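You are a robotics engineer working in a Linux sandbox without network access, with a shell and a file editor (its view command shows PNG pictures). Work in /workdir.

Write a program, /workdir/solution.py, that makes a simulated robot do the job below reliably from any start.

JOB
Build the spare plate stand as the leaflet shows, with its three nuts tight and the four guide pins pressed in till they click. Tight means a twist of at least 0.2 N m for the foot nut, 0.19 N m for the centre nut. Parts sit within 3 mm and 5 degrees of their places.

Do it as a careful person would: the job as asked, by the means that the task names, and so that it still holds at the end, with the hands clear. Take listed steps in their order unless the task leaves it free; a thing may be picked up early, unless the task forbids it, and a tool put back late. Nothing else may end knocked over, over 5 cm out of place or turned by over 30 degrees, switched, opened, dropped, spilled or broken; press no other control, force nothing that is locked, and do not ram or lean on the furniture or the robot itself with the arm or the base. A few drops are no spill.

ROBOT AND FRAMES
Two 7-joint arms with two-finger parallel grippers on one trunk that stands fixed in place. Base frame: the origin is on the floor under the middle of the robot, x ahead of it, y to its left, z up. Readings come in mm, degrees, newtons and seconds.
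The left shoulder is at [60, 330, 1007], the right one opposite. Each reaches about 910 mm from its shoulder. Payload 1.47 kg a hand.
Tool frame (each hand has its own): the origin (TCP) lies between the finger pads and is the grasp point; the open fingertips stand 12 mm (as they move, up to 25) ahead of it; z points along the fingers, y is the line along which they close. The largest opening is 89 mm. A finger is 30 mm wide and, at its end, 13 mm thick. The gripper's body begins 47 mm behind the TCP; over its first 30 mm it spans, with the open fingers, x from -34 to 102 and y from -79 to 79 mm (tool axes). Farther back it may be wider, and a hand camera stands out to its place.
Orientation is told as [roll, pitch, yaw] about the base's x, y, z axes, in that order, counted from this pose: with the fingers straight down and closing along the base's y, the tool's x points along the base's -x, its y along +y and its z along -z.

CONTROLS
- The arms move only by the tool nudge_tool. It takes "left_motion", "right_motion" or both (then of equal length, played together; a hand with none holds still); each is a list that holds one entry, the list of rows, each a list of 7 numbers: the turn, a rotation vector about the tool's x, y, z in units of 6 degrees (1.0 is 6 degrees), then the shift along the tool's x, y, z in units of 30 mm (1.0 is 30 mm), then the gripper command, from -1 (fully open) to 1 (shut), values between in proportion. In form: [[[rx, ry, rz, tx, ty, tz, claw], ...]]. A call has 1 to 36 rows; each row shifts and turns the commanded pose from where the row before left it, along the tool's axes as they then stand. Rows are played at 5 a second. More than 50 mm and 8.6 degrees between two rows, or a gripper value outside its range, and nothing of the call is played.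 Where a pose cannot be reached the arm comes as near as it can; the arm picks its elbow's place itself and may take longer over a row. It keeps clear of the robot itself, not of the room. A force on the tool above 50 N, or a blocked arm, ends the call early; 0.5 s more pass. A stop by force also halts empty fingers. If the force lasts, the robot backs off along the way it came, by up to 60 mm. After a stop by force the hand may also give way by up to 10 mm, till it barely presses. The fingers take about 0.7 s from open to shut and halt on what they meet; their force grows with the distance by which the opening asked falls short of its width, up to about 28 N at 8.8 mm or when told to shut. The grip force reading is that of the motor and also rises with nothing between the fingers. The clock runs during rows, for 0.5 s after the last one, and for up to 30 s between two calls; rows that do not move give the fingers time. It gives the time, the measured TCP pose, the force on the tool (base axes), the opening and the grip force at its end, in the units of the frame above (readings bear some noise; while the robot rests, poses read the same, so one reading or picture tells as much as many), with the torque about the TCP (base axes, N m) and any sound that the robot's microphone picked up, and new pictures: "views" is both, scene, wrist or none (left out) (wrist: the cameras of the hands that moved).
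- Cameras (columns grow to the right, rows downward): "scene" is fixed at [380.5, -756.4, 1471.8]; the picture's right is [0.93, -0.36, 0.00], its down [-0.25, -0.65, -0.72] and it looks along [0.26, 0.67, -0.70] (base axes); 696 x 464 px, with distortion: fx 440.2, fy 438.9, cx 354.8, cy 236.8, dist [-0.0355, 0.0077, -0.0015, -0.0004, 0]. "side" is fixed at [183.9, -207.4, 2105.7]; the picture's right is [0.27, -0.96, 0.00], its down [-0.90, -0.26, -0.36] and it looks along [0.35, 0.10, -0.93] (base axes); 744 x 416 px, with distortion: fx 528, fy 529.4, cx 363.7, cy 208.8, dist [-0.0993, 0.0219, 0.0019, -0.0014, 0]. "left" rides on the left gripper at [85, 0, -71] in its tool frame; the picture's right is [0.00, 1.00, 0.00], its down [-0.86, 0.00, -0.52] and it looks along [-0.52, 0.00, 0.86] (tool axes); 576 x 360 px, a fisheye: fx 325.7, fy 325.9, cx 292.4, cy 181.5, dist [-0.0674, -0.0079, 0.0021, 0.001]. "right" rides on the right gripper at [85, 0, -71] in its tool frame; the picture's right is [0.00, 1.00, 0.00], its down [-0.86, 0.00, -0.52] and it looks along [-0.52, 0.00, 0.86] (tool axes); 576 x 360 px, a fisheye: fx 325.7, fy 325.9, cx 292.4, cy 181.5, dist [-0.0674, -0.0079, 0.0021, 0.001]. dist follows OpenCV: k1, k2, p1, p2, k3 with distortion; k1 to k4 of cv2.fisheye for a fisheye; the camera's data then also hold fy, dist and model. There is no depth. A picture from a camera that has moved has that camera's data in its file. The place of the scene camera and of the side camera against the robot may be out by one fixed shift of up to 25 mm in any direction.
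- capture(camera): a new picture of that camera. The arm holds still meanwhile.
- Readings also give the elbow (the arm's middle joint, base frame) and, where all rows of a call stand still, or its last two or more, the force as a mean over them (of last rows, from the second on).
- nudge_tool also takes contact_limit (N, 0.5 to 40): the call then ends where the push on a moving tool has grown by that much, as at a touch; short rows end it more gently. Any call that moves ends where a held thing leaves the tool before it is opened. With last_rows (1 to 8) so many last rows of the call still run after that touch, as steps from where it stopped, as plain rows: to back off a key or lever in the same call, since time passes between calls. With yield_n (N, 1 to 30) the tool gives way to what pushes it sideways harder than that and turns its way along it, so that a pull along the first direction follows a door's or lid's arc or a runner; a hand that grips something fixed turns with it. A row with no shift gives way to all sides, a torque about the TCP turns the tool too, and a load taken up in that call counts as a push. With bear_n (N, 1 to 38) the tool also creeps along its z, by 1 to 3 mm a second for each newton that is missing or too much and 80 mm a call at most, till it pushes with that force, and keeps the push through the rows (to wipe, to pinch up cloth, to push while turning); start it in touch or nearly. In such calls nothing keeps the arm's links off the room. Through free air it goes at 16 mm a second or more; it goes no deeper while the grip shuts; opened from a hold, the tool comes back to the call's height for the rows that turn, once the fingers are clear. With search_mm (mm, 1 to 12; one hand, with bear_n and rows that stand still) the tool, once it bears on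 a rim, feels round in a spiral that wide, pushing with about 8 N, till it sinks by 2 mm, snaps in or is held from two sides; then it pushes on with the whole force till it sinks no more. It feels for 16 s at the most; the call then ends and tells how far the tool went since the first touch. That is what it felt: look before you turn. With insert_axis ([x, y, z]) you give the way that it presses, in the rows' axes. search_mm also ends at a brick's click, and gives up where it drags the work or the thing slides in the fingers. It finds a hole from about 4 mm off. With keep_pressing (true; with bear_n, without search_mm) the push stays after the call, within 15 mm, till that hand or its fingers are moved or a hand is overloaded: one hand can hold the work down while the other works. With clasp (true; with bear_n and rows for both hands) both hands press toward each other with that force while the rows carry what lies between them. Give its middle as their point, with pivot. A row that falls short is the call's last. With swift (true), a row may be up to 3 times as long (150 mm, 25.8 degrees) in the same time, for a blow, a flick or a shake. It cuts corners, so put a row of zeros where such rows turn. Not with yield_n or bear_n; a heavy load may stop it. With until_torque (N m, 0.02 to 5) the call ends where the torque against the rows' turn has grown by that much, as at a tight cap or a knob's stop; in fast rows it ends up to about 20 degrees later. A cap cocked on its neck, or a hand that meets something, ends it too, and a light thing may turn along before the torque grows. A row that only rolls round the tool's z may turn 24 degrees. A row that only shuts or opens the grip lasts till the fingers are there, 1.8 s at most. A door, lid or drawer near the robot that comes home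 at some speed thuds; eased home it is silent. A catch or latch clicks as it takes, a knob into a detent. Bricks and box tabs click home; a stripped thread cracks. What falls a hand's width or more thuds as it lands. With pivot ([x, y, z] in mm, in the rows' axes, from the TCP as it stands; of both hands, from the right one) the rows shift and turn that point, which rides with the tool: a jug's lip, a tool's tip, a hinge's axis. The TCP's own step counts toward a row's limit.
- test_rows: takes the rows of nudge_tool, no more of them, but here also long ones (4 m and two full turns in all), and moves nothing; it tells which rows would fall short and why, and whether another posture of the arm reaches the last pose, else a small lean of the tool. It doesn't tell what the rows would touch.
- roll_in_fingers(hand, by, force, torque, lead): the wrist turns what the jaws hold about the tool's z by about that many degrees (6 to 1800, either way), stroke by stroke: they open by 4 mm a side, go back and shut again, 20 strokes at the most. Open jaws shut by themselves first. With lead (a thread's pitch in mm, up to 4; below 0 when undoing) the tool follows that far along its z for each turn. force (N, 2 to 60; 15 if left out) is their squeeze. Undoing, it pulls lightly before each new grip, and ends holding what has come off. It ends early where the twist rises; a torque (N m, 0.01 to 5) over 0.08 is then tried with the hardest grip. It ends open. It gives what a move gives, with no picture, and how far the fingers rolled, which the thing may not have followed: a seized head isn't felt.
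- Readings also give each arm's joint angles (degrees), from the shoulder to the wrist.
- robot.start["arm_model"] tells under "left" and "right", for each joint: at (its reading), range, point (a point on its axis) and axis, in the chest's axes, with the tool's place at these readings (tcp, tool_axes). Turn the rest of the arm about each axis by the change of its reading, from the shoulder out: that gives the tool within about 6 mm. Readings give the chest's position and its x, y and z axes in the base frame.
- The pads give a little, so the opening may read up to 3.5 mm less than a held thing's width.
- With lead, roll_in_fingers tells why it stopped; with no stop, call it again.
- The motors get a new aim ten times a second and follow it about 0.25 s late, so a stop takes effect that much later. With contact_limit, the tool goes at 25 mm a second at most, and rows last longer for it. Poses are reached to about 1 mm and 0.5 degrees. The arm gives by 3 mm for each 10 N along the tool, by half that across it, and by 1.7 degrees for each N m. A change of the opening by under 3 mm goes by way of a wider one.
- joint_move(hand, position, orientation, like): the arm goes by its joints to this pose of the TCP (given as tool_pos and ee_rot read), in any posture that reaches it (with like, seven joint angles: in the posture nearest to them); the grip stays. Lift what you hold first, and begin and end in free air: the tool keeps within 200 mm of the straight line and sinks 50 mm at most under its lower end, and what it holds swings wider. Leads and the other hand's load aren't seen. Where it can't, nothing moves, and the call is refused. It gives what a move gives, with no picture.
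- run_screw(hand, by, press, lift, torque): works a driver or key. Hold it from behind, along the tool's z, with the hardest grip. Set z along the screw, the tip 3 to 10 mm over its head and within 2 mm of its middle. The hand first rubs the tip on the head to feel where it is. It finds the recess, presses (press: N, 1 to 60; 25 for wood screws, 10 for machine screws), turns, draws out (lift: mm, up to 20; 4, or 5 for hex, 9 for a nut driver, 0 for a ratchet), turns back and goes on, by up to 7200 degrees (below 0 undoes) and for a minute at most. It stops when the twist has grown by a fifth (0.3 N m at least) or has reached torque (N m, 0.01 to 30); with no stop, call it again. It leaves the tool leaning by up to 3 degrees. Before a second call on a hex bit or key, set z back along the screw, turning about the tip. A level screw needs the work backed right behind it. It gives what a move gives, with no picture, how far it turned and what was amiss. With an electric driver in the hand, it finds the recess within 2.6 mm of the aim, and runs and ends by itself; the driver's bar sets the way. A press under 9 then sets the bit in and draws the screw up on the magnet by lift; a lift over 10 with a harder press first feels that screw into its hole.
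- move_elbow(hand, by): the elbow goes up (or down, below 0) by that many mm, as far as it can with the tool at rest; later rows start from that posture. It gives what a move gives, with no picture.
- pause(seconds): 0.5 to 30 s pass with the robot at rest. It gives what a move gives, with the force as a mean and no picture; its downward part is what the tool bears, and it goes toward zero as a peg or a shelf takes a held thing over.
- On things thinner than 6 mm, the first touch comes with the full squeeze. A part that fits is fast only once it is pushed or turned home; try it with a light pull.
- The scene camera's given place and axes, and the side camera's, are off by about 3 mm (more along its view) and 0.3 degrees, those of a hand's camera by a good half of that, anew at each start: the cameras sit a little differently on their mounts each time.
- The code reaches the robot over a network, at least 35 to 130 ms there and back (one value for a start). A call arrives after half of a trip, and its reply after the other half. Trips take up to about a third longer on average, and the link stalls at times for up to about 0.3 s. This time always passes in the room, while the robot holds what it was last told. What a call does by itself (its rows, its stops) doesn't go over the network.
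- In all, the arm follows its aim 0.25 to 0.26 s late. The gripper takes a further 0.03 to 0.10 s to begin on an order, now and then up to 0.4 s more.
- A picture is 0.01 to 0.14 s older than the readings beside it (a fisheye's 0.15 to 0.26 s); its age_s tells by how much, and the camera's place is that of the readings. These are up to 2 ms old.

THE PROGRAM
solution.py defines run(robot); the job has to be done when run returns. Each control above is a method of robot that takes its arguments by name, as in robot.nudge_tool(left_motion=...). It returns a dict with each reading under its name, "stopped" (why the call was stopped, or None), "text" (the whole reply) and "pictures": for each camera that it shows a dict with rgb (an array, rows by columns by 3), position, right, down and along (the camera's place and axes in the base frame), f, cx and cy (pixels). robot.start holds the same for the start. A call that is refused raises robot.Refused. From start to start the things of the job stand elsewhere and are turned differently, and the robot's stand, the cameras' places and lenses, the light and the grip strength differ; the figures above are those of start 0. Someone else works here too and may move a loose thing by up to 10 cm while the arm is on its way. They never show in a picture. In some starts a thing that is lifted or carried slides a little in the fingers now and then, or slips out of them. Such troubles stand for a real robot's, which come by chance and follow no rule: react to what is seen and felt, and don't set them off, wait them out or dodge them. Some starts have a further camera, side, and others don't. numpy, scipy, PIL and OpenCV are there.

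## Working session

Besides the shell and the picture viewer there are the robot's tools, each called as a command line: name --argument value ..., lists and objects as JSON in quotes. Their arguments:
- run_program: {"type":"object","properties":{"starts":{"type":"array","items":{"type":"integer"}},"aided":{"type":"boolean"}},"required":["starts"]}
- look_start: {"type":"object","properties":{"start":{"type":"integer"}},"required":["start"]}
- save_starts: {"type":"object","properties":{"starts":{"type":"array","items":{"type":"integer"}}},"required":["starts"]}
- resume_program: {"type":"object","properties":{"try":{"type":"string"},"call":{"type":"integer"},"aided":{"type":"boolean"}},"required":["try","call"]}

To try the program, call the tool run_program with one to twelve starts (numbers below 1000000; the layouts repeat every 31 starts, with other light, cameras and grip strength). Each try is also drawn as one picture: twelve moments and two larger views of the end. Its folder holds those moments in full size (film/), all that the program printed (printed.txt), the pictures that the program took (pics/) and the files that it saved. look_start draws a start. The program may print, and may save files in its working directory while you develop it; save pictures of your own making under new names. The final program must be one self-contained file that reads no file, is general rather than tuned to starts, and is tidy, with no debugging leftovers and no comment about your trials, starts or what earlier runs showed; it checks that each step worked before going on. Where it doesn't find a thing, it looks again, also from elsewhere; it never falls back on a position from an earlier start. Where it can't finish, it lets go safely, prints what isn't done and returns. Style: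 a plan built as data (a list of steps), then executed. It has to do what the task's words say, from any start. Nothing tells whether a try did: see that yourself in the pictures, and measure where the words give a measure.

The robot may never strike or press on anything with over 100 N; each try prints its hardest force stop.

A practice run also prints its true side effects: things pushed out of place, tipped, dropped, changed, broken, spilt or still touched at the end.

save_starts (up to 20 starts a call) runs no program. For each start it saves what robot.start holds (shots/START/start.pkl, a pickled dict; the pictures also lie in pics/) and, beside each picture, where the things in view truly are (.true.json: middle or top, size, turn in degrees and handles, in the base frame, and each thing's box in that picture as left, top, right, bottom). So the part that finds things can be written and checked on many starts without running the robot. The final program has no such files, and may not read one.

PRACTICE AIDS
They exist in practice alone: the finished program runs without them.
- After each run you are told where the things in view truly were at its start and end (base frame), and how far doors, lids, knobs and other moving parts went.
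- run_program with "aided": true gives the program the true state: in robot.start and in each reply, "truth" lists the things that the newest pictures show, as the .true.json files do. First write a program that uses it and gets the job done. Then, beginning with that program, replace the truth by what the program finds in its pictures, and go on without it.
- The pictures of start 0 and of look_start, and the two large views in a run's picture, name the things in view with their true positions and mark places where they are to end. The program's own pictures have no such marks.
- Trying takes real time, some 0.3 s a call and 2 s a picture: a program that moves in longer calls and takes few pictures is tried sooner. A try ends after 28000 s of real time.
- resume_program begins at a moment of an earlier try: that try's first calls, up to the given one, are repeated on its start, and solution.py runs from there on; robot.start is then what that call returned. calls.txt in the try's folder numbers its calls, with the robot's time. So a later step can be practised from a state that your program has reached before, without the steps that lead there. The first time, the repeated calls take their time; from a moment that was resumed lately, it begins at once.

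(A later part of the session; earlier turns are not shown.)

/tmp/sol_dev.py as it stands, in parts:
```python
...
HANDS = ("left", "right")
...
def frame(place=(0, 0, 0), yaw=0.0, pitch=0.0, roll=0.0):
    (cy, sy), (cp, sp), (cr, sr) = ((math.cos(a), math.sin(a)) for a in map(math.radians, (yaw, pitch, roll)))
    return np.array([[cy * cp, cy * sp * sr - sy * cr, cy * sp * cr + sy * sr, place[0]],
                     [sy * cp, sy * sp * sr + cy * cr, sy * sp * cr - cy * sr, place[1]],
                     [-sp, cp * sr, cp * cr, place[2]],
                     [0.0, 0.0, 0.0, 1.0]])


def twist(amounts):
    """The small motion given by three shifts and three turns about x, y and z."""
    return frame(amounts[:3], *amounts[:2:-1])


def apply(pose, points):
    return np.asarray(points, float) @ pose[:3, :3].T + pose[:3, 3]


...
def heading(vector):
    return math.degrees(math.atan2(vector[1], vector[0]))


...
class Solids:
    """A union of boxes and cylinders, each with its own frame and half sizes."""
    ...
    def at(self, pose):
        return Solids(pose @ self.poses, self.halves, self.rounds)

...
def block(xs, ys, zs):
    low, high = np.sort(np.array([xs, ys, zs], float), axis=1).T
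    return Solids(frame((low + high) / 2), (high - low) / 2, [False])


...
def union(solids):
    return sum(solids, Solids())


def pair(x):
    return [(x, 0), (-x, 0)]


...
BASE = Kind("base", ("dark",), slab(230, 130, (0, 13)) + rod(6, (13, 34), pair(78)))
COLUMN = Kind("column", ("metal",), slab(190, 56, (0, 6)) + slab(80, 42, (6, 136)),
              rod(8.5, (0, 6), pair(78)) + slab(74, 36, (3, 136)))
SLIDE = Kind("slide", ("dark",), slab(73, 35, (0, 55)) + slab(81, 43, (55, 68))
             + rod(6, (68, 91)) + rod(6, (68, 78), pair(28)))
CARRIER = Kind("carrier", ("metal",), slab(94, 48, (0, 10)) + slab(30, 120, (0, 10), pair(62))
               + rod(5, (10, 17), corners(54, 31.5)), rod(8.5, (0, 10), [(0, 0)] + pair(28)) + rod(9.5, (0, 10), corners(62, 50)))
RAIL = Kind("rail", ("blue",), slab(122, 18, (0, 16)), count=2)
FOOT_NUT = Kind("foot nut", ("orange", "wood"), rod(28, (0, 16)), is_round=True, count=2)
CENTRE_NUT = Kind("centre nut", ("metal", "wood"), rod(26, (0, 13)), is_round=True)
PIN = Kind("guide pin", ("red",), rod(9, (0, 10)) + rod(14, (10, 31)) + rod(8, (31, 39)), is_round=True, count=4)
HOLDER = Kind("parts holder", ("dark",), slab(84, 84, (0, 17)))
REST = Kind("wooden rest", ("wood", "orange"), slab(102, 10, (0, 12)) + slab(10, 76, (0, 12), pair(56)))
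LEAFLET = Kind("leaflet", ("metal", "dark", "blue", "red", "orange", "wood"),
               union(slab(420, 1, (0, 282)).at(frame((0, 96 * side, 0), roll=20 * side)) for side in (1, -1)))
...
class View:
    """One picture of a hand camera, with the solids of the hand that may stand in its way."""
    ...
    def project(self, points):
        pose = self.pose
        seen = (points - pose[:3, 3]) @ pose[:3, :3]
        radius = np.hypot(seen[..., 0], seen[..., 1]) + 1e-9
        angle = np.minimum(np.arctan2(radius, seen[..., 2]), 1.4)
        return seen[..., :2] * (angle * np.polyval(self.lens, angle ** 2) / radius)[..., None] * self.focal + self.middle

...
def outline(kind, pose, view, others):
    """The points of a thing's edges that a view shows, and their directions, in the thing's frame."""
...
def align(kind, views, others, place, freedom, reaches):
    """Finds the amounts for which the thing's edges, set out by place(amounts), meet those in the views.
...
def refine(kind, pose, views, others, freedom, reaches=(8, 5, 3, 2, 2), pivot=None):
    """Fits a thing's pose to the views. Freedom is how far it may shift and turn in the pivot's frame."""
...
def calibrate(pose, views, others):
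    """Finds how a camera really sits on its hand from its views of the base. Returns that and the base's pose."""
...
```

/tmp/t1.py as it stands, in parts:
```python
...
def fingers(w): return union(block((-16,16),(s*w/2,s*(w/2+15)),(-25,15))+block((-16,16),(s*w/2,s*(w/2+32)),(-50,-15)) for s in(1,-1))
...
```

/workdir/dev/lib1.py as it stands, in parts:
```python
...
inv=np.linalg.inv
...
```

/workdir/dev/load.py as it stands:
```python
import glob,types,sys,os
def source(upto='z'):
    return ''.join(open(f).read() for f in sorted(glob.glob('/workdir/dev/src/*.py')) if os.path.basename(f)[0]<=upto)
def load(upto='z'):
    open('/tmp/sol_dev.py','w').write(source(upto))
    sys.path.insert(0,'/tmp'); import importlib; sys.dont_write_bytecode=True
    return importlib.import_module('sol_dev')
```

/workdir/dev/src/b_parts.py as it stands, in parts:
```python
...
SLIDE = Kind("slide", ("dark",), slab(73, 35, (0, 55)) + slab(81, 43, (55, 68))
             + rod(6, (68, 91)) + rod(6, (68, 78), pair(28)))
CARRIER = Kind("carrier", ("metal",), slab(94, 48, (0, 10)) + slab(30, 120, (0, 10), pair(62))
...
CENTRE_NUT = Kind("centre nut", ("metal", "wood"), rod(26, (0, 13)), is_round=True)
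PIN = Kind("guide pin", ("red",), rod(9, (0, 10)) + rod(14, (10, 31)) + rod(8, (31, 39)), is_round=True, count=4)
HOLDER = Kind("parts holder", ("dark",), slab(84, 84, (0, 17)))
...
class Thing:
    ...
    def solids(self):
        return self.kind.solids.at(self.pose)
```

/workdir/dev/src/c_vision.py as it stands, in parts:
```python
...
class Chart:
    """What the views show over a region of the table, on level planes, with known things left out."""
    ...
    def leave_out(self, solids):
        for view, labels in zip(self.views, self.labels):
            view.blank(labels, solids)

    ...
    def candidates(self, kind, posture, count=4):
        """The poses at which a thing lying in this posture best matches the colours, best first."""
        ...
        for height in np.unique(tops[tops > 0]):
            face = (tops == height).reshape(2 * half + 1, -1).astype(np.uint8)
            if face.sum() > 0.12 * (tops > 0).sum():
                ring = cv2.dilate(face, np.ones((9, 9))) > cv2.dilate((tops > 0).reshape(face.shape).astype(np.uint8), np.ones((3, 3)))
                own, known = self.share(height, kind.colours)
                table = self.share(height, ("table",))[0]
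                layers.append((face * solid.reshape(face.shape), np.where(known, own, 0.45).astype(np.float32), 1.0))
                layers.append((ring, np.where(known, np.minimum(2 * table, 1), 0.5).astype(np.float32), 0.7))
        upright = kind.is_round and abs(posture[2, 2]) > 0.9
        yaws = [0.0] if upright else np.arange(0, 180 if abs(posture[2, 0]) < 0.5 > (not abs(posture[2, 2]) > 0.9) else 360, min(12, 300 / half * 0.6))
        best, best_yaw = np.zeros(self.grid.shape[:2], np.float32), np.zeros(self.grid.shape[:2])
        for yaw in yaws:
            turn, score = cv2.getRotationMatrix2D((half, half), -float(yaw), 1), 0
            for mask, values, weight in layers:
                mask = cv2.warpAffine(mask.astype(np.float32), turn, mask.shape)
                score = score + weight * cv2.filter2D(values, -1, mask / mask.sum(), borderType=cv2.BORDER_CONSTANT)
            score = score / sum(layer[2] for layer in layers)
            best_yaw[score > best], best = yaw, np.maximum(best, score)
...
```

run_program --starts '[9,25]' --aided true

```text
start 9: the program ran to its end; ended at 194 s after 82 calls; force stops 0; side effects: none; picture: runs/011_start9/film.png
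truly, at the start (base frame, mm): stand column middle [654.0, 266.0, 808.0], turned -179.0 degrees; stand slide middle [447.0, 210.0, 785.0], turned 10.0 degrees; nest carrier middle [420.0, -215.0, 760.0], turned -90.0 degrees; nest rail middle [409.0, 407.0, 748.0], turned -95.0 degrees; nest rail middle [500.0, 406.0, 748.0], turned -80.0 degrees; foot nut middle [597.0, 123.0, 748.0], turned 103.0 degrees; foot nut middle [708.0, 125.0, 748.0], turned 129.0 degrees; centre nut middle [519.0, -166.0, 746.0], turned 2.0 degrees; guide pin middle [510.0, -368.0, 759.0], turned 96.0 degrees; guide pin middle [358.0, -333.0, 759.0], turned 111.0 degrees; guide pin middle [452.0, -490.0, 759.0], turned -34.0 degrees; guide pin middle [339.0, -191.0, 759.0], turned 105.0 degrees; stand base middle [430.0, 25.0, 757.0], turned -90.0 degrees; wooden rest middle [420.0, -215.0, 746.0], turned -90.0 degrees; leaflet middle [652.0, -170.0, 873.0], turned -88.0 degrees; parts holder middle [430.0, -380.0, 748.0], turned -90.0 degrees
truly, at the end (base frame, mm): stand column middle [654.0, 266.0, 808.0], turned -179.0 degrees; stand slide middle [447.0, 210.0, 785.0], turned 10.0 degrees; nest carrier middle [420.0, -215.0, 760.0], turned -90.0 degrees; nest rail middle [409.0, 407.0, 748.0], turned -95.0 degrees; nest rail middle [500.0, 406.0, 748.0], turned -80.0 degrees; foot nut middle [597.0, 123.0, 748.0], turned 103.0 degrees; foot nut middle [708.0, 125.0, 748.0], turned 129.0 degrees; centre nut middle [519.0, -166.0, 746.0], turned 2.0 degrees; guide pin middle [510.0, -368.0, 759.0], turned 96.0 degrees; guide pin middle [358.0, -333.0, 759.0], turned 111.0 degrees; guide pin middle [452.0, -490.0, 759.0], turned -34.0 degrees; guide pin middle [339.0, -191.0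, 759.0], turned 105.0 degrees; wooden rest middle [420.0, -215.0, 746.0], turned -90.0 degrees; stand base middle [430.0, 25.0, 757.0], turned -90.0 degrees; parts holder middle [430.0, -380.0, 748.0], turned -90.0 degrees; leaflet middle [652.0, -170.0, 873.0], turned -88.0 degrees
[-19. -23.   0. 121.   0.  82. -19.] [-18.2, -22.7, -1.0, 120.7, -0.4, 82.2, -19.0]
[-19. -23.   0. 121.   0.  82. -19.] [-17.3, -23.0, -1.6, 120.9, -0.8, 81.8, -18.6]

start 25: the program ran to its end; ended at 199 s after 82 calls; force stops 0; side effects: none; picture: runs/011_start25/film.png
truly, at the start (base frame, mm): stand column middle [742.0, 330.0, 808.0], turned -131.0 degrees; stand slide middle [500.0, 224.0, 785.0], turned 82.0 degrees; nest carrier middle [576.0, -244.0, 757.0], turned -176.0 degrees; nest rail middle [554.0, 318.0, 748.0], turned -91.0 degrees; nest rail middle [604.0, 277.0, 748.0], turned 101.0 degrees; foot nut middle [659.0, 185.0, 748.0], turned -65.0 degrees; foot nut middle [711.0, 104.0, 748.0], turned -94.0 degrees; centre nut middle [548.0, -121.0, 746.0], turned -4.0 degrees; guide pin middle [646.0, -345.0, 759.0], turned 101.0 degrees; guide pin middle [449.0, -144.0, 759.0], turned 165.0 degrees; guide pin middle [537.0, -474.0, 759.0], turned -15.0 degrees; guide pin middle [442.0, -437.0, 759.0], turned 91.0 degrees; stand base middle [530.0, 25.0, 757.0], turned -90.0 degrees; wooden rest middle [530.0, -217.0, 746.0], turned -89.0 degrees; leaflet middle [784.0, -265.0, 873.0], turned -90.0 degrees; parts holder middle [530.0, -380.0, 748.0], turned -90.0 degrees
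truly, at the end (base frame, mm): stand column middle [742.0, 330.0, 808.0], turned -131.0 degrees; stand slide middle [500.0, 224.0, 785.0], turned 82.0 degrees; nest carrier middle [576.0, -244.0, 757.0], turned -176.0 degrees; nest rail middle [554.0, 318.0, 748.0], turned -91.0 degrees; nest rail middle [604.0, 277.0, 748.0], turned 101.0 degrees; foot nut middle [659.0, 185.0, 748.0], turned -65.0 degrees; foot nut middle [711.0, 104.0, 748.0], turned -94.0 degrees; centre nut middle [548.0, -121.0, 746.0], turned -4.0 degrees; guide pin middle [646.0, -345.0, 759.0], turned 101.0 degrees; guide pin middle [449.0, -144.0, 759.0], turned 165.0 degrees; guide pin middle [537.0, -474.0, 759.0], turned -15.0 degrees; guide pin middle [442.0, -437.0, 759.0], turned 91.0 degrees; parts holder middle [530.0, -380.0, 748.0], turned -90.0 degrees; wooden rest middle [530.0, -217.0, 746.0], turned -89.0 degrees; leaflet middle [784.0, -265.0, 873.0], turned -90.0 degrees; stand base middle [530.0, 25.0, 757.0], turned -90.0 degrees
[-19. -23.   0. 121.   0.  82. -19.] [-18.6, -22.7, -0.6, 120.6, -0.3, 82.2, -19.1]
[-19. -23.   0. 121.   0.  82. -19.] [-20.4, -22.9, 0.7, 120.7, 0.4, 82.0, -19.7]
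```

```bash
cd /workdir; cat > /tmp/t3.py <<'E'
exec(open('/tmp/t1.py').read().split('for s in (0,4')[0])
def err(A,B):
    D=inv(A)@B; return np.r_[D[:3,3],Rotation.from_matrix(D[:3,:3]).as_rotvec(degrees=True)]
NOM=frame((85,0,-71)); 
for s in (9,):
    out,tr=pickle.load(open(f'/workdir/runs/011_start{s}/data.pkl','rb'))
    V=[(tag,h,View(p,fingers(w).at(T),np.eye(4)),T,A) for tag,h,p,T,w,A in out]
    b=[t for t in tr if t['name']=='stand base'][0]; B=frame(b['centre'][:2]+[740],b['yaw'])
    for h in HANDS:
        W=[x for x in V if x[1]==h and x[0] in('cal','cal0')]
        N=inv(W[0][3])@W[0][2].given; N[:3,3]=(85,0,-71)
        vs=[x[2] for x in W if x[0]=='cal']
        def place(a):
            for x in W: x[2].mount=twist(a[4:10])
            return B@frame((a[0],a[1],a[3]),a[2])
        a,sup=align(BASE,vs,Solids(),place,(10,10,3,0,5,5,5,2,2,2),(6,4,3,2,2,2)); P=place(a); print(s,h,a,sup)
        for tag,_,v,T,A in W:
            Q,sup=refine(BASE,P,[v],Solids(),(10,10,10,0,0,3),(2,2,2))
            print(f'{tag:5s} aim->read',err(A,T),'read->cam',err(T,v.given@inv(N)),'base',Q[:3,3]-P[:3,3],round(heading(Q[:3,0])-heading(P[:3,0]),2))
E
python3 /tmp/t3.py
```

```text
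9 left [-0.15 -0.06  0.05  0.    1.81  1.46 -1.83 -0.25  0.09  0.1 ] 0.8996478873239436
cal0  aim->read [ 0.91 -1.1  -0.52 -0.1  -0.   -0.  ] read->cam [ 0.31  0.32  0.27  0.    0.   -0.  ] base [0.28 0.19 1.18] -0.01
cal   aim->read [ 1.01 -1.3  -0.5  -0.    0.   -0.  ] read->cam [ 0.32  0.32  0.28 -0.1   0.01 -0.  ] base [ 0.16 -0.02  1.  ] 0.0
cal0  aim->read [ 0.9  -1.7   1.54 -0.1  -0.    0.2 ] read->cam [ 0.38  0.16  0.2  -0.05  0.07 -0.05] base [-0.54 -0.12 -0.78] 0.09
cal   aim->read [ 0.9  -1.6   1.44 -0.1   0.1   0.2 ] read->cam [ 0.42  0.16  0.15 -0.04  0.   -0.06] base [-0.51 -0.06 -0.81] 0.08
cal0  aim->read [ 0.19  0.69  0.57  0.13 -0.1  -0.2 ] read->cam [ 0.4   0.03  0.21 -0.06  0.07  0.02] base [0.13 0.27 0.14] -0.07
cal   aim->read [ 0.22  0.55  0.58  0.12 -0.1  -0.1 ] read->cam [ 0.4  -0.    0.21 -0.05  0.07 -0.06] base [-0.    0.08 -0.08] -0.04
cal0  aim->read [-0.3  -0.95 -0.13 -0.17 -0.2  -0.09] read->cam [ 0.53  0.24  0.16 -0.02  0.18 -0.02] base [0.17 0.14 0.04] -0.06
cal   aim->read [-0.17 -0.93 -0.19 -0.17 -0.2  -0.09] read->cam [ 0.42  0.21  0.1  -0.04  0.16  0.01] base [0.02 0.04 0.12] 0.01
cal0  aim->read [-0.39  2.27 -0.69 -0.1   0.1  -0.2 ] read->cam [ 0.34  0.32 -0.05 -0.08  0.07 -0.02] base [0.27 0.34 0.48] 0.05
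cal   aim->read [-0.66  2.12 -0.79 -0.1   0.1  -0.1 ] read->cam [ 0.25  0.33 -0.03 -0.08  0.08 -0.07] base [-0.09  0.28  0.28] -0.07
cal0  aim->read [-0.35  0.3   0.12  0.05  0.   -0.09] read->cam [ 0.5   0.44  0.08  0.02  0.04 -0.06] base [-0.03 -0.15 -0.07] 0.08
cal   aim->read [-0.3   0.4   0.03  0.1   0.   -0.17] read->cam [ 0.5   0.46  0.08 -0.03  0.05  0.01] base [-0.05 -0.32  0.1 ] 0.09
cal0  aim->read [-0.36 -1.48 -0.09 -0.1   0.3   0.  ] read->cam [ 0.36  0.07  0.02 -0.06 -0.02 -0.07] base [ 0.39 -0.26  0.34] 0.05
cal   aim->read [-0.41 -1.39 -0.09  0.    0.3  -0.1 ] read->cam [ 0.37  0.1   0.03 -0.15 -0.01 -0.  ] base [ 0.52 -0.36  0.42] 0.03
cal0  aim->read [ 1.12  0.31 -0.07  0.18  0.1   0.1 ] read->cam [ 0.39 -0.19 -0.11 -0.18  0.01 -0.03] base [ 0.2  -0.51  0.47] -0.03
cal   aim->read [ 1.21  0.28 -0.06  0.18  0.1   0.1 ] read->cam [ 0.39 -0.16 -0.12 -0.18  0.01 -0.05] base [ 0.06 -0.47  0.49] -0.06
cal0  aim->read [ 1.75  0.34 -1.28  0.17  0.3  -0.2 ] read->cam [ 0.09  0.19 -0.01 -0.2   0.03 -0.02] base [0.12 1.35 0.47] -0.02
cal   aim->read [ 1.67  0.37 -1.17  0.17  0.3  -0.2 ] read->cam [ 0.01  0.22 -0.06 -0.21  0.05 -0.02] base [-0.49  0.77  0.46] -0.04
cal0  aim->read [-0.68  0.1   0.27 -0.1  -0.1  -0.  ] read->cam [ 0.63  0.15  0.35 -0.01  0.07 -0.01] base [-0.1   0.23  1.02] 0.03
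cal   aim->read [-0.68  0.2   0.27 -0.14 -0.1   0.09] read->cam [ 0.7   0.02  0.35  0.02  0.05 -0.07] base [0.08 0.25 1.32] 0.11
9 right [-0.43 -0.46  0.04  0.   -1.46 -0.42  1.08 -0.23  0.04  0.04] 0.8905152224824356
cal0  aim->read [-0.09 -2.2  -0.27  0.07 -0.2   0.1 ] read->cam [-0.14 -0.33  0.75  0.   -0.    0.  ] base [0.63 0.08 0.1 ] 0.02
cal   aim->read [ 0.01 -2.   -0.25  0.07 -0.2   0.1 ] read->cam [-0.1  -0.34  0.67  0.    0.01  0.  ] base [0.13 0.   0.65] 0.02
cal0  aim->read [-0.7  -1.5  -0.26  0.    0.   -0.1 ] read->cam [ 0.06 -0.32  0.87  0.05  0.05  0.  ] base [-0.19 -0.11 -0.34] -0.01
cal   aim->read [-0.7  -1.7  -0.46  0.    0.1  -0.1 ] read->cam [ 0.   -0.29  0.92  0.04 -0.02 -0.01] base [-0.36 -0.28 -0.53] -0.08
cal0  aim->read [-0.26  0.85 -0.01  0.12  0.1  -0.1 ] read->cam [-0.26 -0.06  0.87 -0.    0.08  0.05] base [ 0.14 -0.21  0.2 ] 0.09
cal   aim->read [-0.26  0.85 -0.01  0.12  0.1  -0.1 ] read->cam [-0.26 -0.03  0.87  0.01  0.08  0.02] base [ 0.24 -0.19  0.17] 0.03
cal0  aim->read [ 0.45 -0.7  -0.07  0.13  0.1   0.19] read->cam [-0.06  0.37  0.6  -0.03 -0.   -0.01] base [0.25 0.22 0.16] 0.02
cal   aim->read [ 0.5  -0.6  -0.16  0.17  0.    0.09] read->cam [-0.1   0.31  0.57 -0.05  0.08  0.05] base [0.22 0.31 0.2 ] 0.02
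cal0  aim->read [ 0.2  -0.65  0.21  0.    0.    0.  ] read->cam [-0.05  0.28  0.44 -0.07  0.09  0.05] base [-0.5  -0.31  0.63] -0.05
cal   aim->read [ 0.09 -0.73  0.11  0.    0.1   0.  ] read->cam [ 0.07  0.26  0.46 -0.08  0.01  0.06] base [-0.23 -0.11  0.63] -0.08
cal0  aim->read [-0.29 -1.    0.61 -0.2  -0.2  -0.  ] read->cam [-0.24 -0.4   0.27  0.07  0.    0.05] base [-0.26  0.01  0.22] 0.0
cal   aim->read [-0.19 -1.    0.44 -0.2  -0.2  -0.  ] read->cam [-0.2  -0.45  0.41  0.07  0.01  0.08] base [-0.17  0.05  0.24] -0.03
cal0  aim->read [ 0.31 -0.18  0.61  0.2  -0.   -0.1 ] read->cam [ 0.46 -0.48  0.8   0.05  0.07 -0.01] base [ 0.43  0.21 -0.12] -0.08
cal   aim->read [ 0.17 -0.21  0.61  0.2  -0.   -0.1 ] read->cam [ 0.46 -0.49  0.8   0.02  0.07  0.02] base [0.64 0.25 0.  ] -0.04
cal0  aim->read [ 0.06 -0.11  0.65  0.18 -0.1   0.1 ] read->cam [ 0.45 -0.05  0.92 -0.03  0.14  0.02] base [ 0.1   0.59 -0.09] 0.0
cal   aim->read [ 0.07 -0.11  0.55  0.08 -0.1   0.1 ] read->cam [ 0.43 -0.08  0.89  0.06  0.12  0.05] base [ 0.06  0.35 -0.03] 0.04
cal0  aim->read [-0.52 -0.24 -0.48  0.22  0.1   0.1 ] read->cam [ 0.69 -0.43  0.52 -0.01  0.12  0.01] base [ 0.31 -0.8  -0.52] -0.12
cal   aim->read [-0.63 -0.28 -0.56  0.22  0.1   0.1 ] read->cam [ 0.65 -0.44  0.66 -0.02  0.14 -0.01] base [-0.24 -0.37 -0.49] -0.06
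cal0  aim->read [-0.37 -1.2   0.31  0.3  -0.   -0.  ] read->cam [-0.12 -0.01  0.68  0.05  0.    0.05] base [-0.88  0.04  1.81] 0.07
cal   aim->read [-0.37 -1.3   0.31  0.3  -0.1   0.  ] read->cam [-0.14  0.03  0.67  0.07  0.09  0.01] base [-0.44  0.06  1.93] -0.26
```

```bash
cd /workdir; cat > /tmp/t4.py <<'E'
exec(open('/tmp/t1.py').read().split('for s in (0,4')[0])
for s in (9,25):
    out,tr=pickle.load(open(f'/workdir/runs/011_start{s}/data.pkl','rb'))
    V=[(tag,h,View(p,fingers(w).at(T),np.eye(4)),T,A) for tag,h,p,T,w,A in out]
    b=[t for t in tr if t['name']=='stand base'][0]; B=frame(b['centre'][:2]+[740],b['yaw'])
    for h in HANDS:
      W=[x for x in V if x[1]==h and x[0] in('cal',)]
      vs=[x[2] for x in W]
      f0,c0,l0=vs[0].focal.copy(),vs[0].middle.copy(),vs[0].lens.copy(); G=[v.given.copy() for v in vs]
      N=inv(W[0][3])@W[0][2].given; N[:3,3]=(85,0,-71)
      for mode,fr in (('plain',(10,10,3,0,5,5,5,2,2,2,0,0,0,0,0,0,0)),('intr',(10,10,3,0,5,5,5,2,2,2,.03,.03,5,5,.03,0,0)),('intr+',(10,10,3,3,5,5,5,2,2,2,.03,.03,5,5,.03,.01,.01)),('read',(10,10,3,3,5,5,5,2,2,2,.03,.03,5,5,.03,.01,.01))):
        for x,g in zip(W,G): x[2].given=x[3]@N if mode=='read' else g
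        def place(a):
            for v in vs:
                v.mount=twist(a[4:10]); v.focal=f0*(1+a[10:12]); v.middle=c0+a[12:14]; v.lens=l0+np.array([0,0,0,a[14],0])
            return B@frame((a[0],a[1],a[3]),a[2])@np.diag([1+a[15],1+a[16],1,1])
        a,sup=align(BASE,vs,Solids(),place,fr,(6,4,3,2,2,2)); P=place(a)
        E=[]
        for v in vs:
            Q,su=refine(BASE,P,[v],Solids(),(10,10,10,0,0,3),(2,2,2)); E.append(Q[:3,3]-P[:3,3])
        print(s,h,mode,a[:10],a[10:]*[100,100,1,1,100,230,130],round(sup,2),'rms',np.std(E,0))
E
python3 /tmp/t4.py
```

```text
9 left plain [-0.15 -0.06  0.05  0.    1.81  1.46 -1.83 -0.25  0.09  0.1 ] [0. 0. 0. 0. 0. 0. 0.] 0.9 rms [0.29 0.35 0.55]
9 left intr [-0.18 -0.08  0.03  0.    1.83  1.48 -3.29 -0.21  0.29  0.12] [ 0.78  0.62  1.21 -0.25 -0.97  0.    0.  ] 0.91 rms [0.24 0.4  0.33]
9 left intr+ [-0.2  -0.06  0.08 -0.52  1.89  1.39 -3.3  -0.3   0.27  0.06] [ 1.07  1.02  1.09  0.36 -1.14 -0.31 -0.1 ] 0.91 rms [0.22 0.47 0.36]
9 left read [-0.02  0.04  0.24 -1.2   1.56  1.18 -2.32 -0.3   0.45 -0.11] [ 0.85  0.73  1.5   0.97 -0.99 -0.24 -0.03] 0.91 rms [0.23 0.4  0.35]
9 right plain [-0.43 -0.46  0.04  0.   -1.46 -0.42  1.08 -0.23  0.04  0.04] [0. 0. 0. 0. 0. 0. 0.] 0.89 rms [0.31 0.24 0.67]
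9 right intr [-0.42 -0.45  0.01  0.   -1.46 -0.2   0.1  -0.07 -0.11  0.05] [ 0.64  0.38 -0.84 -0.7  -0.91  0.    0.  ] 0.89 rms [0.29 0.26 0.47]
9 right intr+ [-0.45 -0.31 -0.5  -1.98 -1.55 -0.65  0.85 -0.15 -0.12  0.54] [ 0.74  0.67 -0.52 -0.04 -0.88  0.53  0.46] 0.89 rms [0.17 0.5  0.5 ]
9 right read [ 0.    0.06 -0.47 -1.2  -1.76 -0.76  1.37  0.01 -0.1   0.54] [ 0.6   0.45 -0.62 -0.48 -0.67  0.15  0.24] 0.89 rms [0.17 0.41 0.5 ]
25 left plain [ 0.48 -0.48 -0.01  0.    0.74 -0.07 -0.23 -0.21  0.23  0.23] [0. 0. 0. 0. 0. 0. 0.] 0.91 rms [0.17 0.34 0.46]
25 left intr [ 0.46 -0.48 -0.01  0.    0.77  0.03 -0.87 -0.02  0.6   0.26] [ 0.47  0.21  2.09 -0.97 -0.67  0.    0.  ] 0.91 rms [0.16 0.35 0.36]
25 left intr+ [ 0.47 -0.42  0.18 -0.73  0.77 -0.22 -0.73 -0.01  0.58  0.07] [ 0.52  0.29  1.85 -1.05 -0.57  0.17  0.24] 0.9 rms [0.12 0.43 0.37]
25 left read [-0.25 -0.05  0.14 -0.56  0.48  0.14 -0.8   0.15  0.41  0.08] [ 0.24  0.    1.14 -0.95 -0.2   0.31  0.38] 0.93 rms [0.12 0.31 0.39]
25 right plain [-0.04 -0.15  0.38  0.    1.15 -1.25 -0.15 -0.15  0.04 -0.51] [0. 0. 0. 0. 0. 0. 0.] 0.88 rms [0.37 0.33 0.5 ]
25 right intr [-0.06 -0.14  0.4   0.    1.15 -0.94 -0.71 -0.04  0.05 -0.5 ] [ 0.52  0.13  0.07 -0.37 -0.76  0.    0.  ] 0.89 rms [0.34 0.38 0.53]
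25 right intr+ [ 0.05  0.02 -0.17 -2.23  0.91 -1.55  1.01 -0.09 -0.07  0.03] [ 0.58  0.36 -0.34  0.08 -1.    0.25  0.15] 0.89 rms [0.18 0.38 0.36]
25 right read [-0.15 -0.07 -0.14 -1.15  0.76 -1.24  0.04 -0.06 -0.04  0.06] [ 0.79  0.5  -0.12  0.43 -0.75 -0.08  0.06] 0.89 rms [0.17 0.41 0.42]
```

```bash
cd /workdir; cat > dev/vt.py <<'E'
import sys; sys.path.insert(0,'/workdir/dev')
from load import load; load(globals().get('UPTO','c'))
from sol_dev import *
import pickle,time
np.set_printoptions(precision=2,suppress=True,linewidth=170)
def fingers(w): return union(block((-16,16),(s*w/2,s*(w/2+15)),(-25,15))+block((-16,16),(s*w/2,s*(w/2+32)),(-50,-15)) for s in(1,-1))
names={'stand base':BASE,'stand column':COLUMN,'stand slide':SLIDE,'nest carrier':CARRIER,'nest rail':RAIL,'foot nut':FOOT_NUT,'centre nut':CENTRE_NUT,'guide pin':PIN,'parts holder':HOLDER,'wooden rest':REST,'leaflet':LEAFLET}
def tpose(t): return frame(t['centre'][:2]+[t['foot_top_z'][0]],t['yaw'])
def overlay(v,kind,P,size=420,others=None,dots=True):
    px=v.project(apply(P,kind.skin)); lo,hi=px.min(0)-8,px.max(0)+8; c=(lo+hi)/2; sc=min(size/(hi-lo).max(),10)
    M=np.array([[sc,0,size/2-sc*c[0]],[0,sc,size/2-sc*c[1]]])
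    im=cv2.warpAffine(np.clip((v.image**2-4),0,255).astype(np.uint8)[...,::-1],M,(size,size),flags=cv2.INTER_CUBIC).copy()
    pts,_=outline(kind,P,v,others or Solids())
    if dots:
      for p in v.project(apply(P,pts)): cv2.circle(im,tuple(np.round((M@np.r_[p,1])*16).astype(int)),14,(255,0,255) if kind not in(PIN,) else (255,255,0),-1,cv2.LINE_AA,4)
    return im
def sheet(ims,cols,f='/tmp/a.png'):
    ims=list(ims)
    while len(ims)%cols: ims.append(ims[0]*0)
    cv2.imwrite(f,np.vstack([np.hstack(ims[i:i+cols]) for i in range(0,len(ims),cols)]))
def loadrun(run):
    out,tr=pickle.load(open(f'/workdir/runs/{run}/data.pkl','rb'))
    V=[(o[0],o[1],View(o[2],fingers(o[4]).at(o[3]),np.eye(4))) for o in out]
    B=tpose([t for t in tr if t['name']=='stand base'][0])
    for h in HANDS:
        m,P,sup=calibrate(B,[v for t,hh,v in V if hh==h and t=='cal'],Solids())
        for t,hh,v in V:
            if hh==h: v.mount=m
    return V,tr,P
E
cat > /tmp/t5.py <<'E'
exec(open('/workdir/dev/vt.py').read())
V,tr,B=loadrun('011_start9')
ims=[]
for n in ('stand slide','stand column','guide pin','nest carrier'):
    t=min([t for t in tr if t['name']==n],key=lambda t:t['centre'][0]); vs=[v for tag,h,v in V if tag==n]
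    P,sup=refine(names[n],tpose(t),vs,Solids(),(5,5,0 if n!='nest carrier' else 2,0,0,3)); print(n,P[:3,3]-tpose(t)[:3,3],heading(P[:3,0])-t['yaw'],sup)
    for v in vs:
        Q,sup=refine(names[n],P,[v],Solids(),(5,5,0,0,0,3)); print('   ',Q[:3,3]-P[:3,3],heading(Q[:3,0])-heading(P[:3,0]),sup)
        ims.append(overlay(v,names[n],P))
sheet(ims,4)
E
python3 /tmp/t5.py
```

```text
stand slide [-0.31  0.18  0.  ] -0.01909806832968819 0.6782296650717703
    [0.12 0.01 0.  ] -0.046387903588703594 0.868421052631579
    [-0.24  0.41  0.  ] 0.03026389840972321 0.6920529801324503
    [-0.03 -0.86  0.  ] 0.3428897260811983 0.6985507246376812
stand column [ 0.14 -0.21  0.  ] 0.34862321802447127 0.8192592592592592
    [-0.4  -0.07  0.  ] 0.058047382041337414 0.8611111111111112
    [0.16 0.18 0.  ] 0.03897183915574942 0.7716535433070866
    [-0.1  -0.17  0.  ] -0.04909826041415499 0.776173285198556
guide pin [-0.53  0.06  0.  ] 0.0025691462871435533 0.605072463768116
    [-0.09  0.16  0.  ] 0.0007078831283280351 0.5647058823529412
    [-0.13 -0.29  0.  ] 0.0011648281009257744 0.717391304347826
    [0.7  1.49 0.  ] 0.001419800064340393 0.7575757575757576
nest carrier [-0.34  0.54 -0.24] -0.020790345571896296 0.8950381679389313
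    [0.12 0.06 0.  ] 0.04674977951960102 0.9484848484848485
    [-0.18 -0.07  0.  ] -0.05496419727283808 0.8994413407821229
    [0.13 0.05 0.  ] 0.012688752638879919 0.8555555555555555
```

View /tmp/a.png

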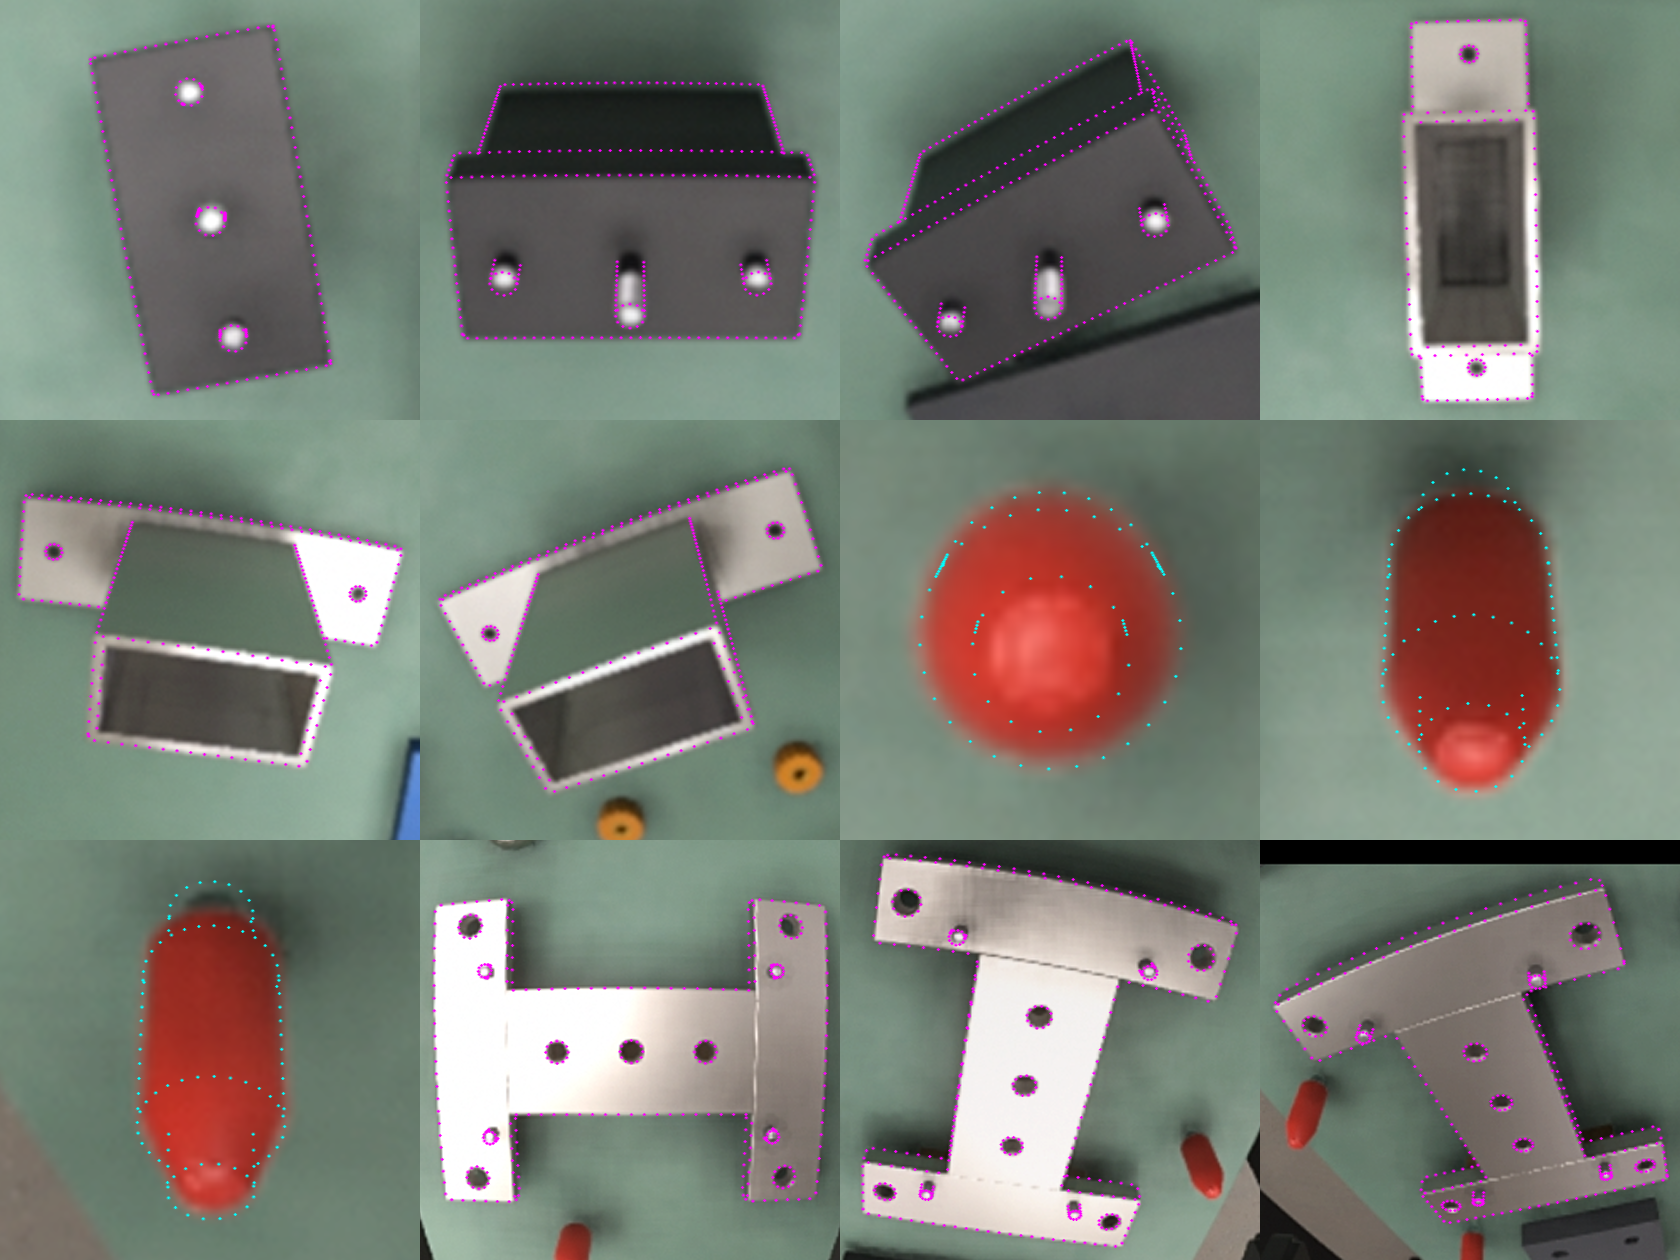

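```bash
cd /workdir; python3 - <<'E'
import re
p='dev/src/b_parts.py'; s=open(p).read()
s=s.replace('rod(9, (0, 10)) + rod(14, (10, 31)) + rod(8, (31, 39))','rod(7, (0, 9)) + rod(14, (9, 29)) + rod(6.5, (29, 39))').replace('rod(6, (68, 78), pair(28))','rod(6, (68, 79), pair(28))')
open(p,'w').write(s)
p='dev/src/c_vision.py'; s=open(p).read()
s=s.replace("yaws = [0.0] if upright else np.arange(0, 180 if abs(posture[2, 0]) < 0.5 > (not abs(posture[2, 2]) > 0.9) else 360, min(12, 300 / half * 0.6))",
"yaws = [0.0] if kind.is_round and level else np.arange(0, 180 if level else 360, min(12, 200 / half))").replace("upright = kind.is_round and abs(posture[2, 2]) > 0.9","level = abs(posture[2, 2]) > 0.9")
open(p,'w').write(s)
E
cat > /tmp/t6.py <<'E'
exec(open('/workdir/dev/vt.py').read())
for s in (0,4,11,28):
    V,tr,B=loadrun(f'010_start{s}')
    vs=[v for t,h,v in V if t!='cal']
    t0=time.time()
    ch=Chart(vs,(B[0,3]-170,B[0,3]+400),(B[1,3]-620,B[1,3]+520)); known=Solids()
    rn={v:k for k,v in names.items()}
    for kind in (BASE,HOLDER,COLUMN,CARRIER,SLIDE,RAIL,FOOT_NUT,PIN,CENTRE_NUT,REST):
        c=ch.candidates(kind,frame((0,0,8 if kind is CARRIER else 0)),kind.count+2); line=''
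        for i,(sc,P) in enumerate(c):
            Q,sup=refine(kind,P,vs,known,(8,8,8,5,5,5) if kind is CARRIER else (8,8,0,0,0,0 if kind.is_round else 6),(6,4,3,2,2))
            T=min([tpose(t) for t in tr if t['name']==rn[kind]],key=lambda T:norm(T[:2,3]-Q[:2,3]),default=frame())
            line+=f' | {sc:.2f} {sup:.2f} d{norm((T-P)[:2,3]):.0f}>{norm((T-Q)[:2,3]):.1f}'+('' if kind.is_round else f' a{(heading(Q[:3,0])-heading(T[:3,0])+90)%180-90:.1f}')
            if i<kind.count: known=known+kind.solids.at(Q); ch.leave_out(kind.solids.at(Q))
        print(s,f'{kind.name:12s}',line)
    print(time.time()-t0)
E
python3 /tmp/t6.py
```

```text
0 base          | 0.95 0.92 d0>0.5 a0.0 | 0.67 0.36 d88>84.3 a-0.1 | 0.63 0.39 d88>90.4 a0.8
0 parts holder  | 1.00 0.90 d1>0.8 a89.9 | 0.64 0.33 d643>643.7 a74.5 | 0.64 0.14 d219>224.7 a89.6
0 column        | nan 0.03 d869>872.0 a-50.4 | nan 0.00 d841>845.2 a-47.7 | nan 0.00 d817>818.5 a-48.7
0 carrier       | 0.90 0.86 d1>0.9 a0.3 | 0.72 0.26 d338>337.0 a20.0 | 0.67 0.28 d237>237.7 a-68.3
0 slide         | 0.91 0.82 d2>0.7 a0.5 | 0.65 0.11 d766>764.7 a17.6 | 0.64 0.34 d37>34.1 a0.9
0 rail          | 0.97 0.98 d1>1.4 a0.2 | 0.96 0.94 d2>1.3 a0.9 | 0.78 0.58 d46>48.7 a0.5 | 0.77 0.53 d47>52.4 a0.8
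0 foot nut      | 0.99 0.84 d1>1.1 | 0.97 0.91 d1>1.3 | 0.72 0.53 d265>266.4 | 0.69 0.51 d255>256.1
0 guide pin     | 0.91 0.74 d2>0.7 | 0.88 0.76 d2>0.1 | 0.86 0.77 d0>0.6 | 0.79 0.78 d1>0.7 | 0.63 0.49 d469>474.0 | 0.62 0.32 d397>396.7
0 centre nut    | 0.96 0.86 d0>0.6 | 0.82 0.31 d210>209.0 | 0.81 0.54 d368>367.9
0 wooden rest   | 0.71 0.91 d1>0.6 a0.4 | 0.59 0.50 d112>112.5 a0.6 | 0.57 0.30 d81>82.9 a72.7
31.867276906967163
4 base          | 0.93 0.93 d1>1.8 a-0.0 | 0.66 0.33 d89>95.8 a0.2 | 0.60 0.42 d87>87.7 a0.8
4 parts holder  | 1.00 0.94 d2>1.4 a-89.9 | 0.66 0.26 d720>720.8 a85.1 | 0.63 0.10 d218>222.3 a87.3
4 column        | nan 0.03 d925>929.0 a87.2 | nan 0.01 d907>909.9 a89.2 | nan 0.00 d893>892.8 a88.6
4 carrier       | 0.92 0.86 d3>2.4 a0.4 | 0.72 0.22 d268>268.5 a35.1 | 0.66 0.33 d194>195.7 a-53.3
4 slide         | 0.90 0.85 d1>1.0 a0.6 | 0.69 0.38 d35>32.2 a1.6 | 0.67 0.08 d797>796.0 a42.7
4 rail          | 0.97 0.97 d1>1.6 a-0.2 | 0.96 0.98 d1>1.2 a0.1 | 0.75 0.69 d44>41.6 a-0.4 | 0.72 0.68 d46>44.7 a-0.3
4 foot nut      | 0.98 0.90 d2>1.7 | 0.97 0.88 d2>2.1 | 0.73 0.50 d411>411.3 | 0.65 0.61 d424>419.4
4 guide pin     | 0.89 0.80 d1>2.4 | 0.89 0.82 d3>1.4 | 0.88 0.82 d3>1.7 | 0.83 0.82 d2>2.1 | 0.62 0.37 d336>338.1 | 0.61 0.44 d17>8.0
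4 centre nut    | 0.94 0.76 d2>2.0 | 0.83 0.53 d207>209.4 | 0.80 0.53 d594>593.8
4 wooden rest   | 0.73 0.91 d1>1.7 a0.3 | 0.58 0.40 d77>77.6 a89.3 | 0.55 0.46 d111>110.8 a0.7
23.317819833755493
11 base          | 0.95 0.89 d3>1.4 a0.0 | 0.66 0.34 d86>83.0 a-0.0 | 0.64 0.38 d90>86.2 a0.2
11 parts holder  | 1.00 0.90 d1>0.7 a89.9 | 0.64 0.30 d477>475.9 a-75.2 | 0.61 0.30 d43>41.0 a-89.9
11 column        | nan 0.03 d930>931.1 a88.5 | nan 0.00 d905>905.0 a88.5 | nan 0.00 d884>885.0 a87.8
11 carrier       | 0.94 0.87 d1>0.2 a-0.1 | 0.73 0.27 d276>273.6 a4.3 | 0.68 0.35 d203>205.3 a-85.9
11 slide         | 0.95 0.75 d1>1.4 a0.6 | 0.67 0.36 d36>38.0 a-0.7 | 0.65 0.35 d34>32.6 a0.7
11 rail          | 0.99 0.99 d3>0.9 a-0.3 | 0.96 0.97 d3>1.5 a-0.2 | 0.77 0.55 d48>47.3 a-0.4 | 0.75 0.62 d43>42.6 a-0.2
11 foot nut      | 0.98 0.89 d1>0.7 | 0.79 0.76 d1>1.0 | 0.76 0.55 d370>365.9 | 0.70 0.52 d354>348.9
11 guide pin     | 0.89 0.73 d2>0.4 | 0.88 0.81 d1>1.1 | 0.87 0.75 d1>1.4 | 0.86 0.66 d2>1.3 | 0.64 0.56 d309>307.8 | 0.62 0.34 d363>363.0
11 centre nut    | 0.95 0.82 d2>1.8 | 0.85 0.41 d242>247.1 | 0.83 0.50 d512>508.5
11 wooden rest   | 0.75 0.87 d2>0.6 a0.0 | 0.60 0.58 d59>58.5 a-89.6 | 0.57 0.40 d111>113.6 a-5.7
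24.728288412094116
28 base          | 0.96 0.86 d0>0.3 a-0.0 | 0.67 0.34 d88>83.6 a-0.1 | 0.61 0.39 d88>84.3 a-0.4
28 parts holder  | 1.00 0.97 d1>0.8 a89.9 | 0.63 0.33 d645>649.5 a-15.2 | 0.62 0.42 d45>46.8 a89.8
28 column        | nan 0.04 d930>931.4 a87.2 | nan 0.01 d910>909.8 a87.4 | nan 0.01 d896>894.4 a87.5
28 carrier       | 0.91 0.93 d4>0.6 a0.2 | 0.73 0.24 d229>226.8 a88.8 | 0.67 0.27 d126>126.2 a-1.5
28 slide         | 0.93 0.80 d2>0.8 a0.7 | 0.70 0.33 d36>34.5 a0.3 | 0.64 0.41 d34>27.4 a0.9
28 rail          | 0.96 0.99 d2>0.9 a0.0 | 0.95 0.99 d3>0.6 a-0.1 | 0.75 0.61 d45>43.2 a-0.0 | 0.73 0.59 d45>45.6 a-0.1
28 foot nut      | 0.99 0.86 d0>0.5 | 0.99 0.96 d1>1.0 | 0.72 0.39 d277>277.9 | 0.71 0.52 d363>360.8
28 guide pin     | 0.90 0.82 d1>1.3 | 0.90 0.76 d2>1.5 | 0.89 0.82 d2>0.6 | 0.84 0.77 d1>1.0 | 0.63 0.29 d24>12.6 | 0.63 0.42 d587>587.7
28 centre nut    | 0.97 0.83 d1>1.0 | 0.83 0.50 d462>456.6 | 0.83 0.47 d353>356.6
28 wooden rest   | 0.90 0.95 d0>0.3 a-0.1 | 0.61 0.43 d63>62.8 a-89.8 | 0.59 0.47 d59>59.0 a-89.2
36.62900233268738/tmp/sol_dev.py:437: RuntimeWarning: invalid value encountered in divide
  score = score + weight * cv2.filter2D(values, -1, mask / mask.sum(), borderType=cv2.BORDER_CONSTANT)
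```

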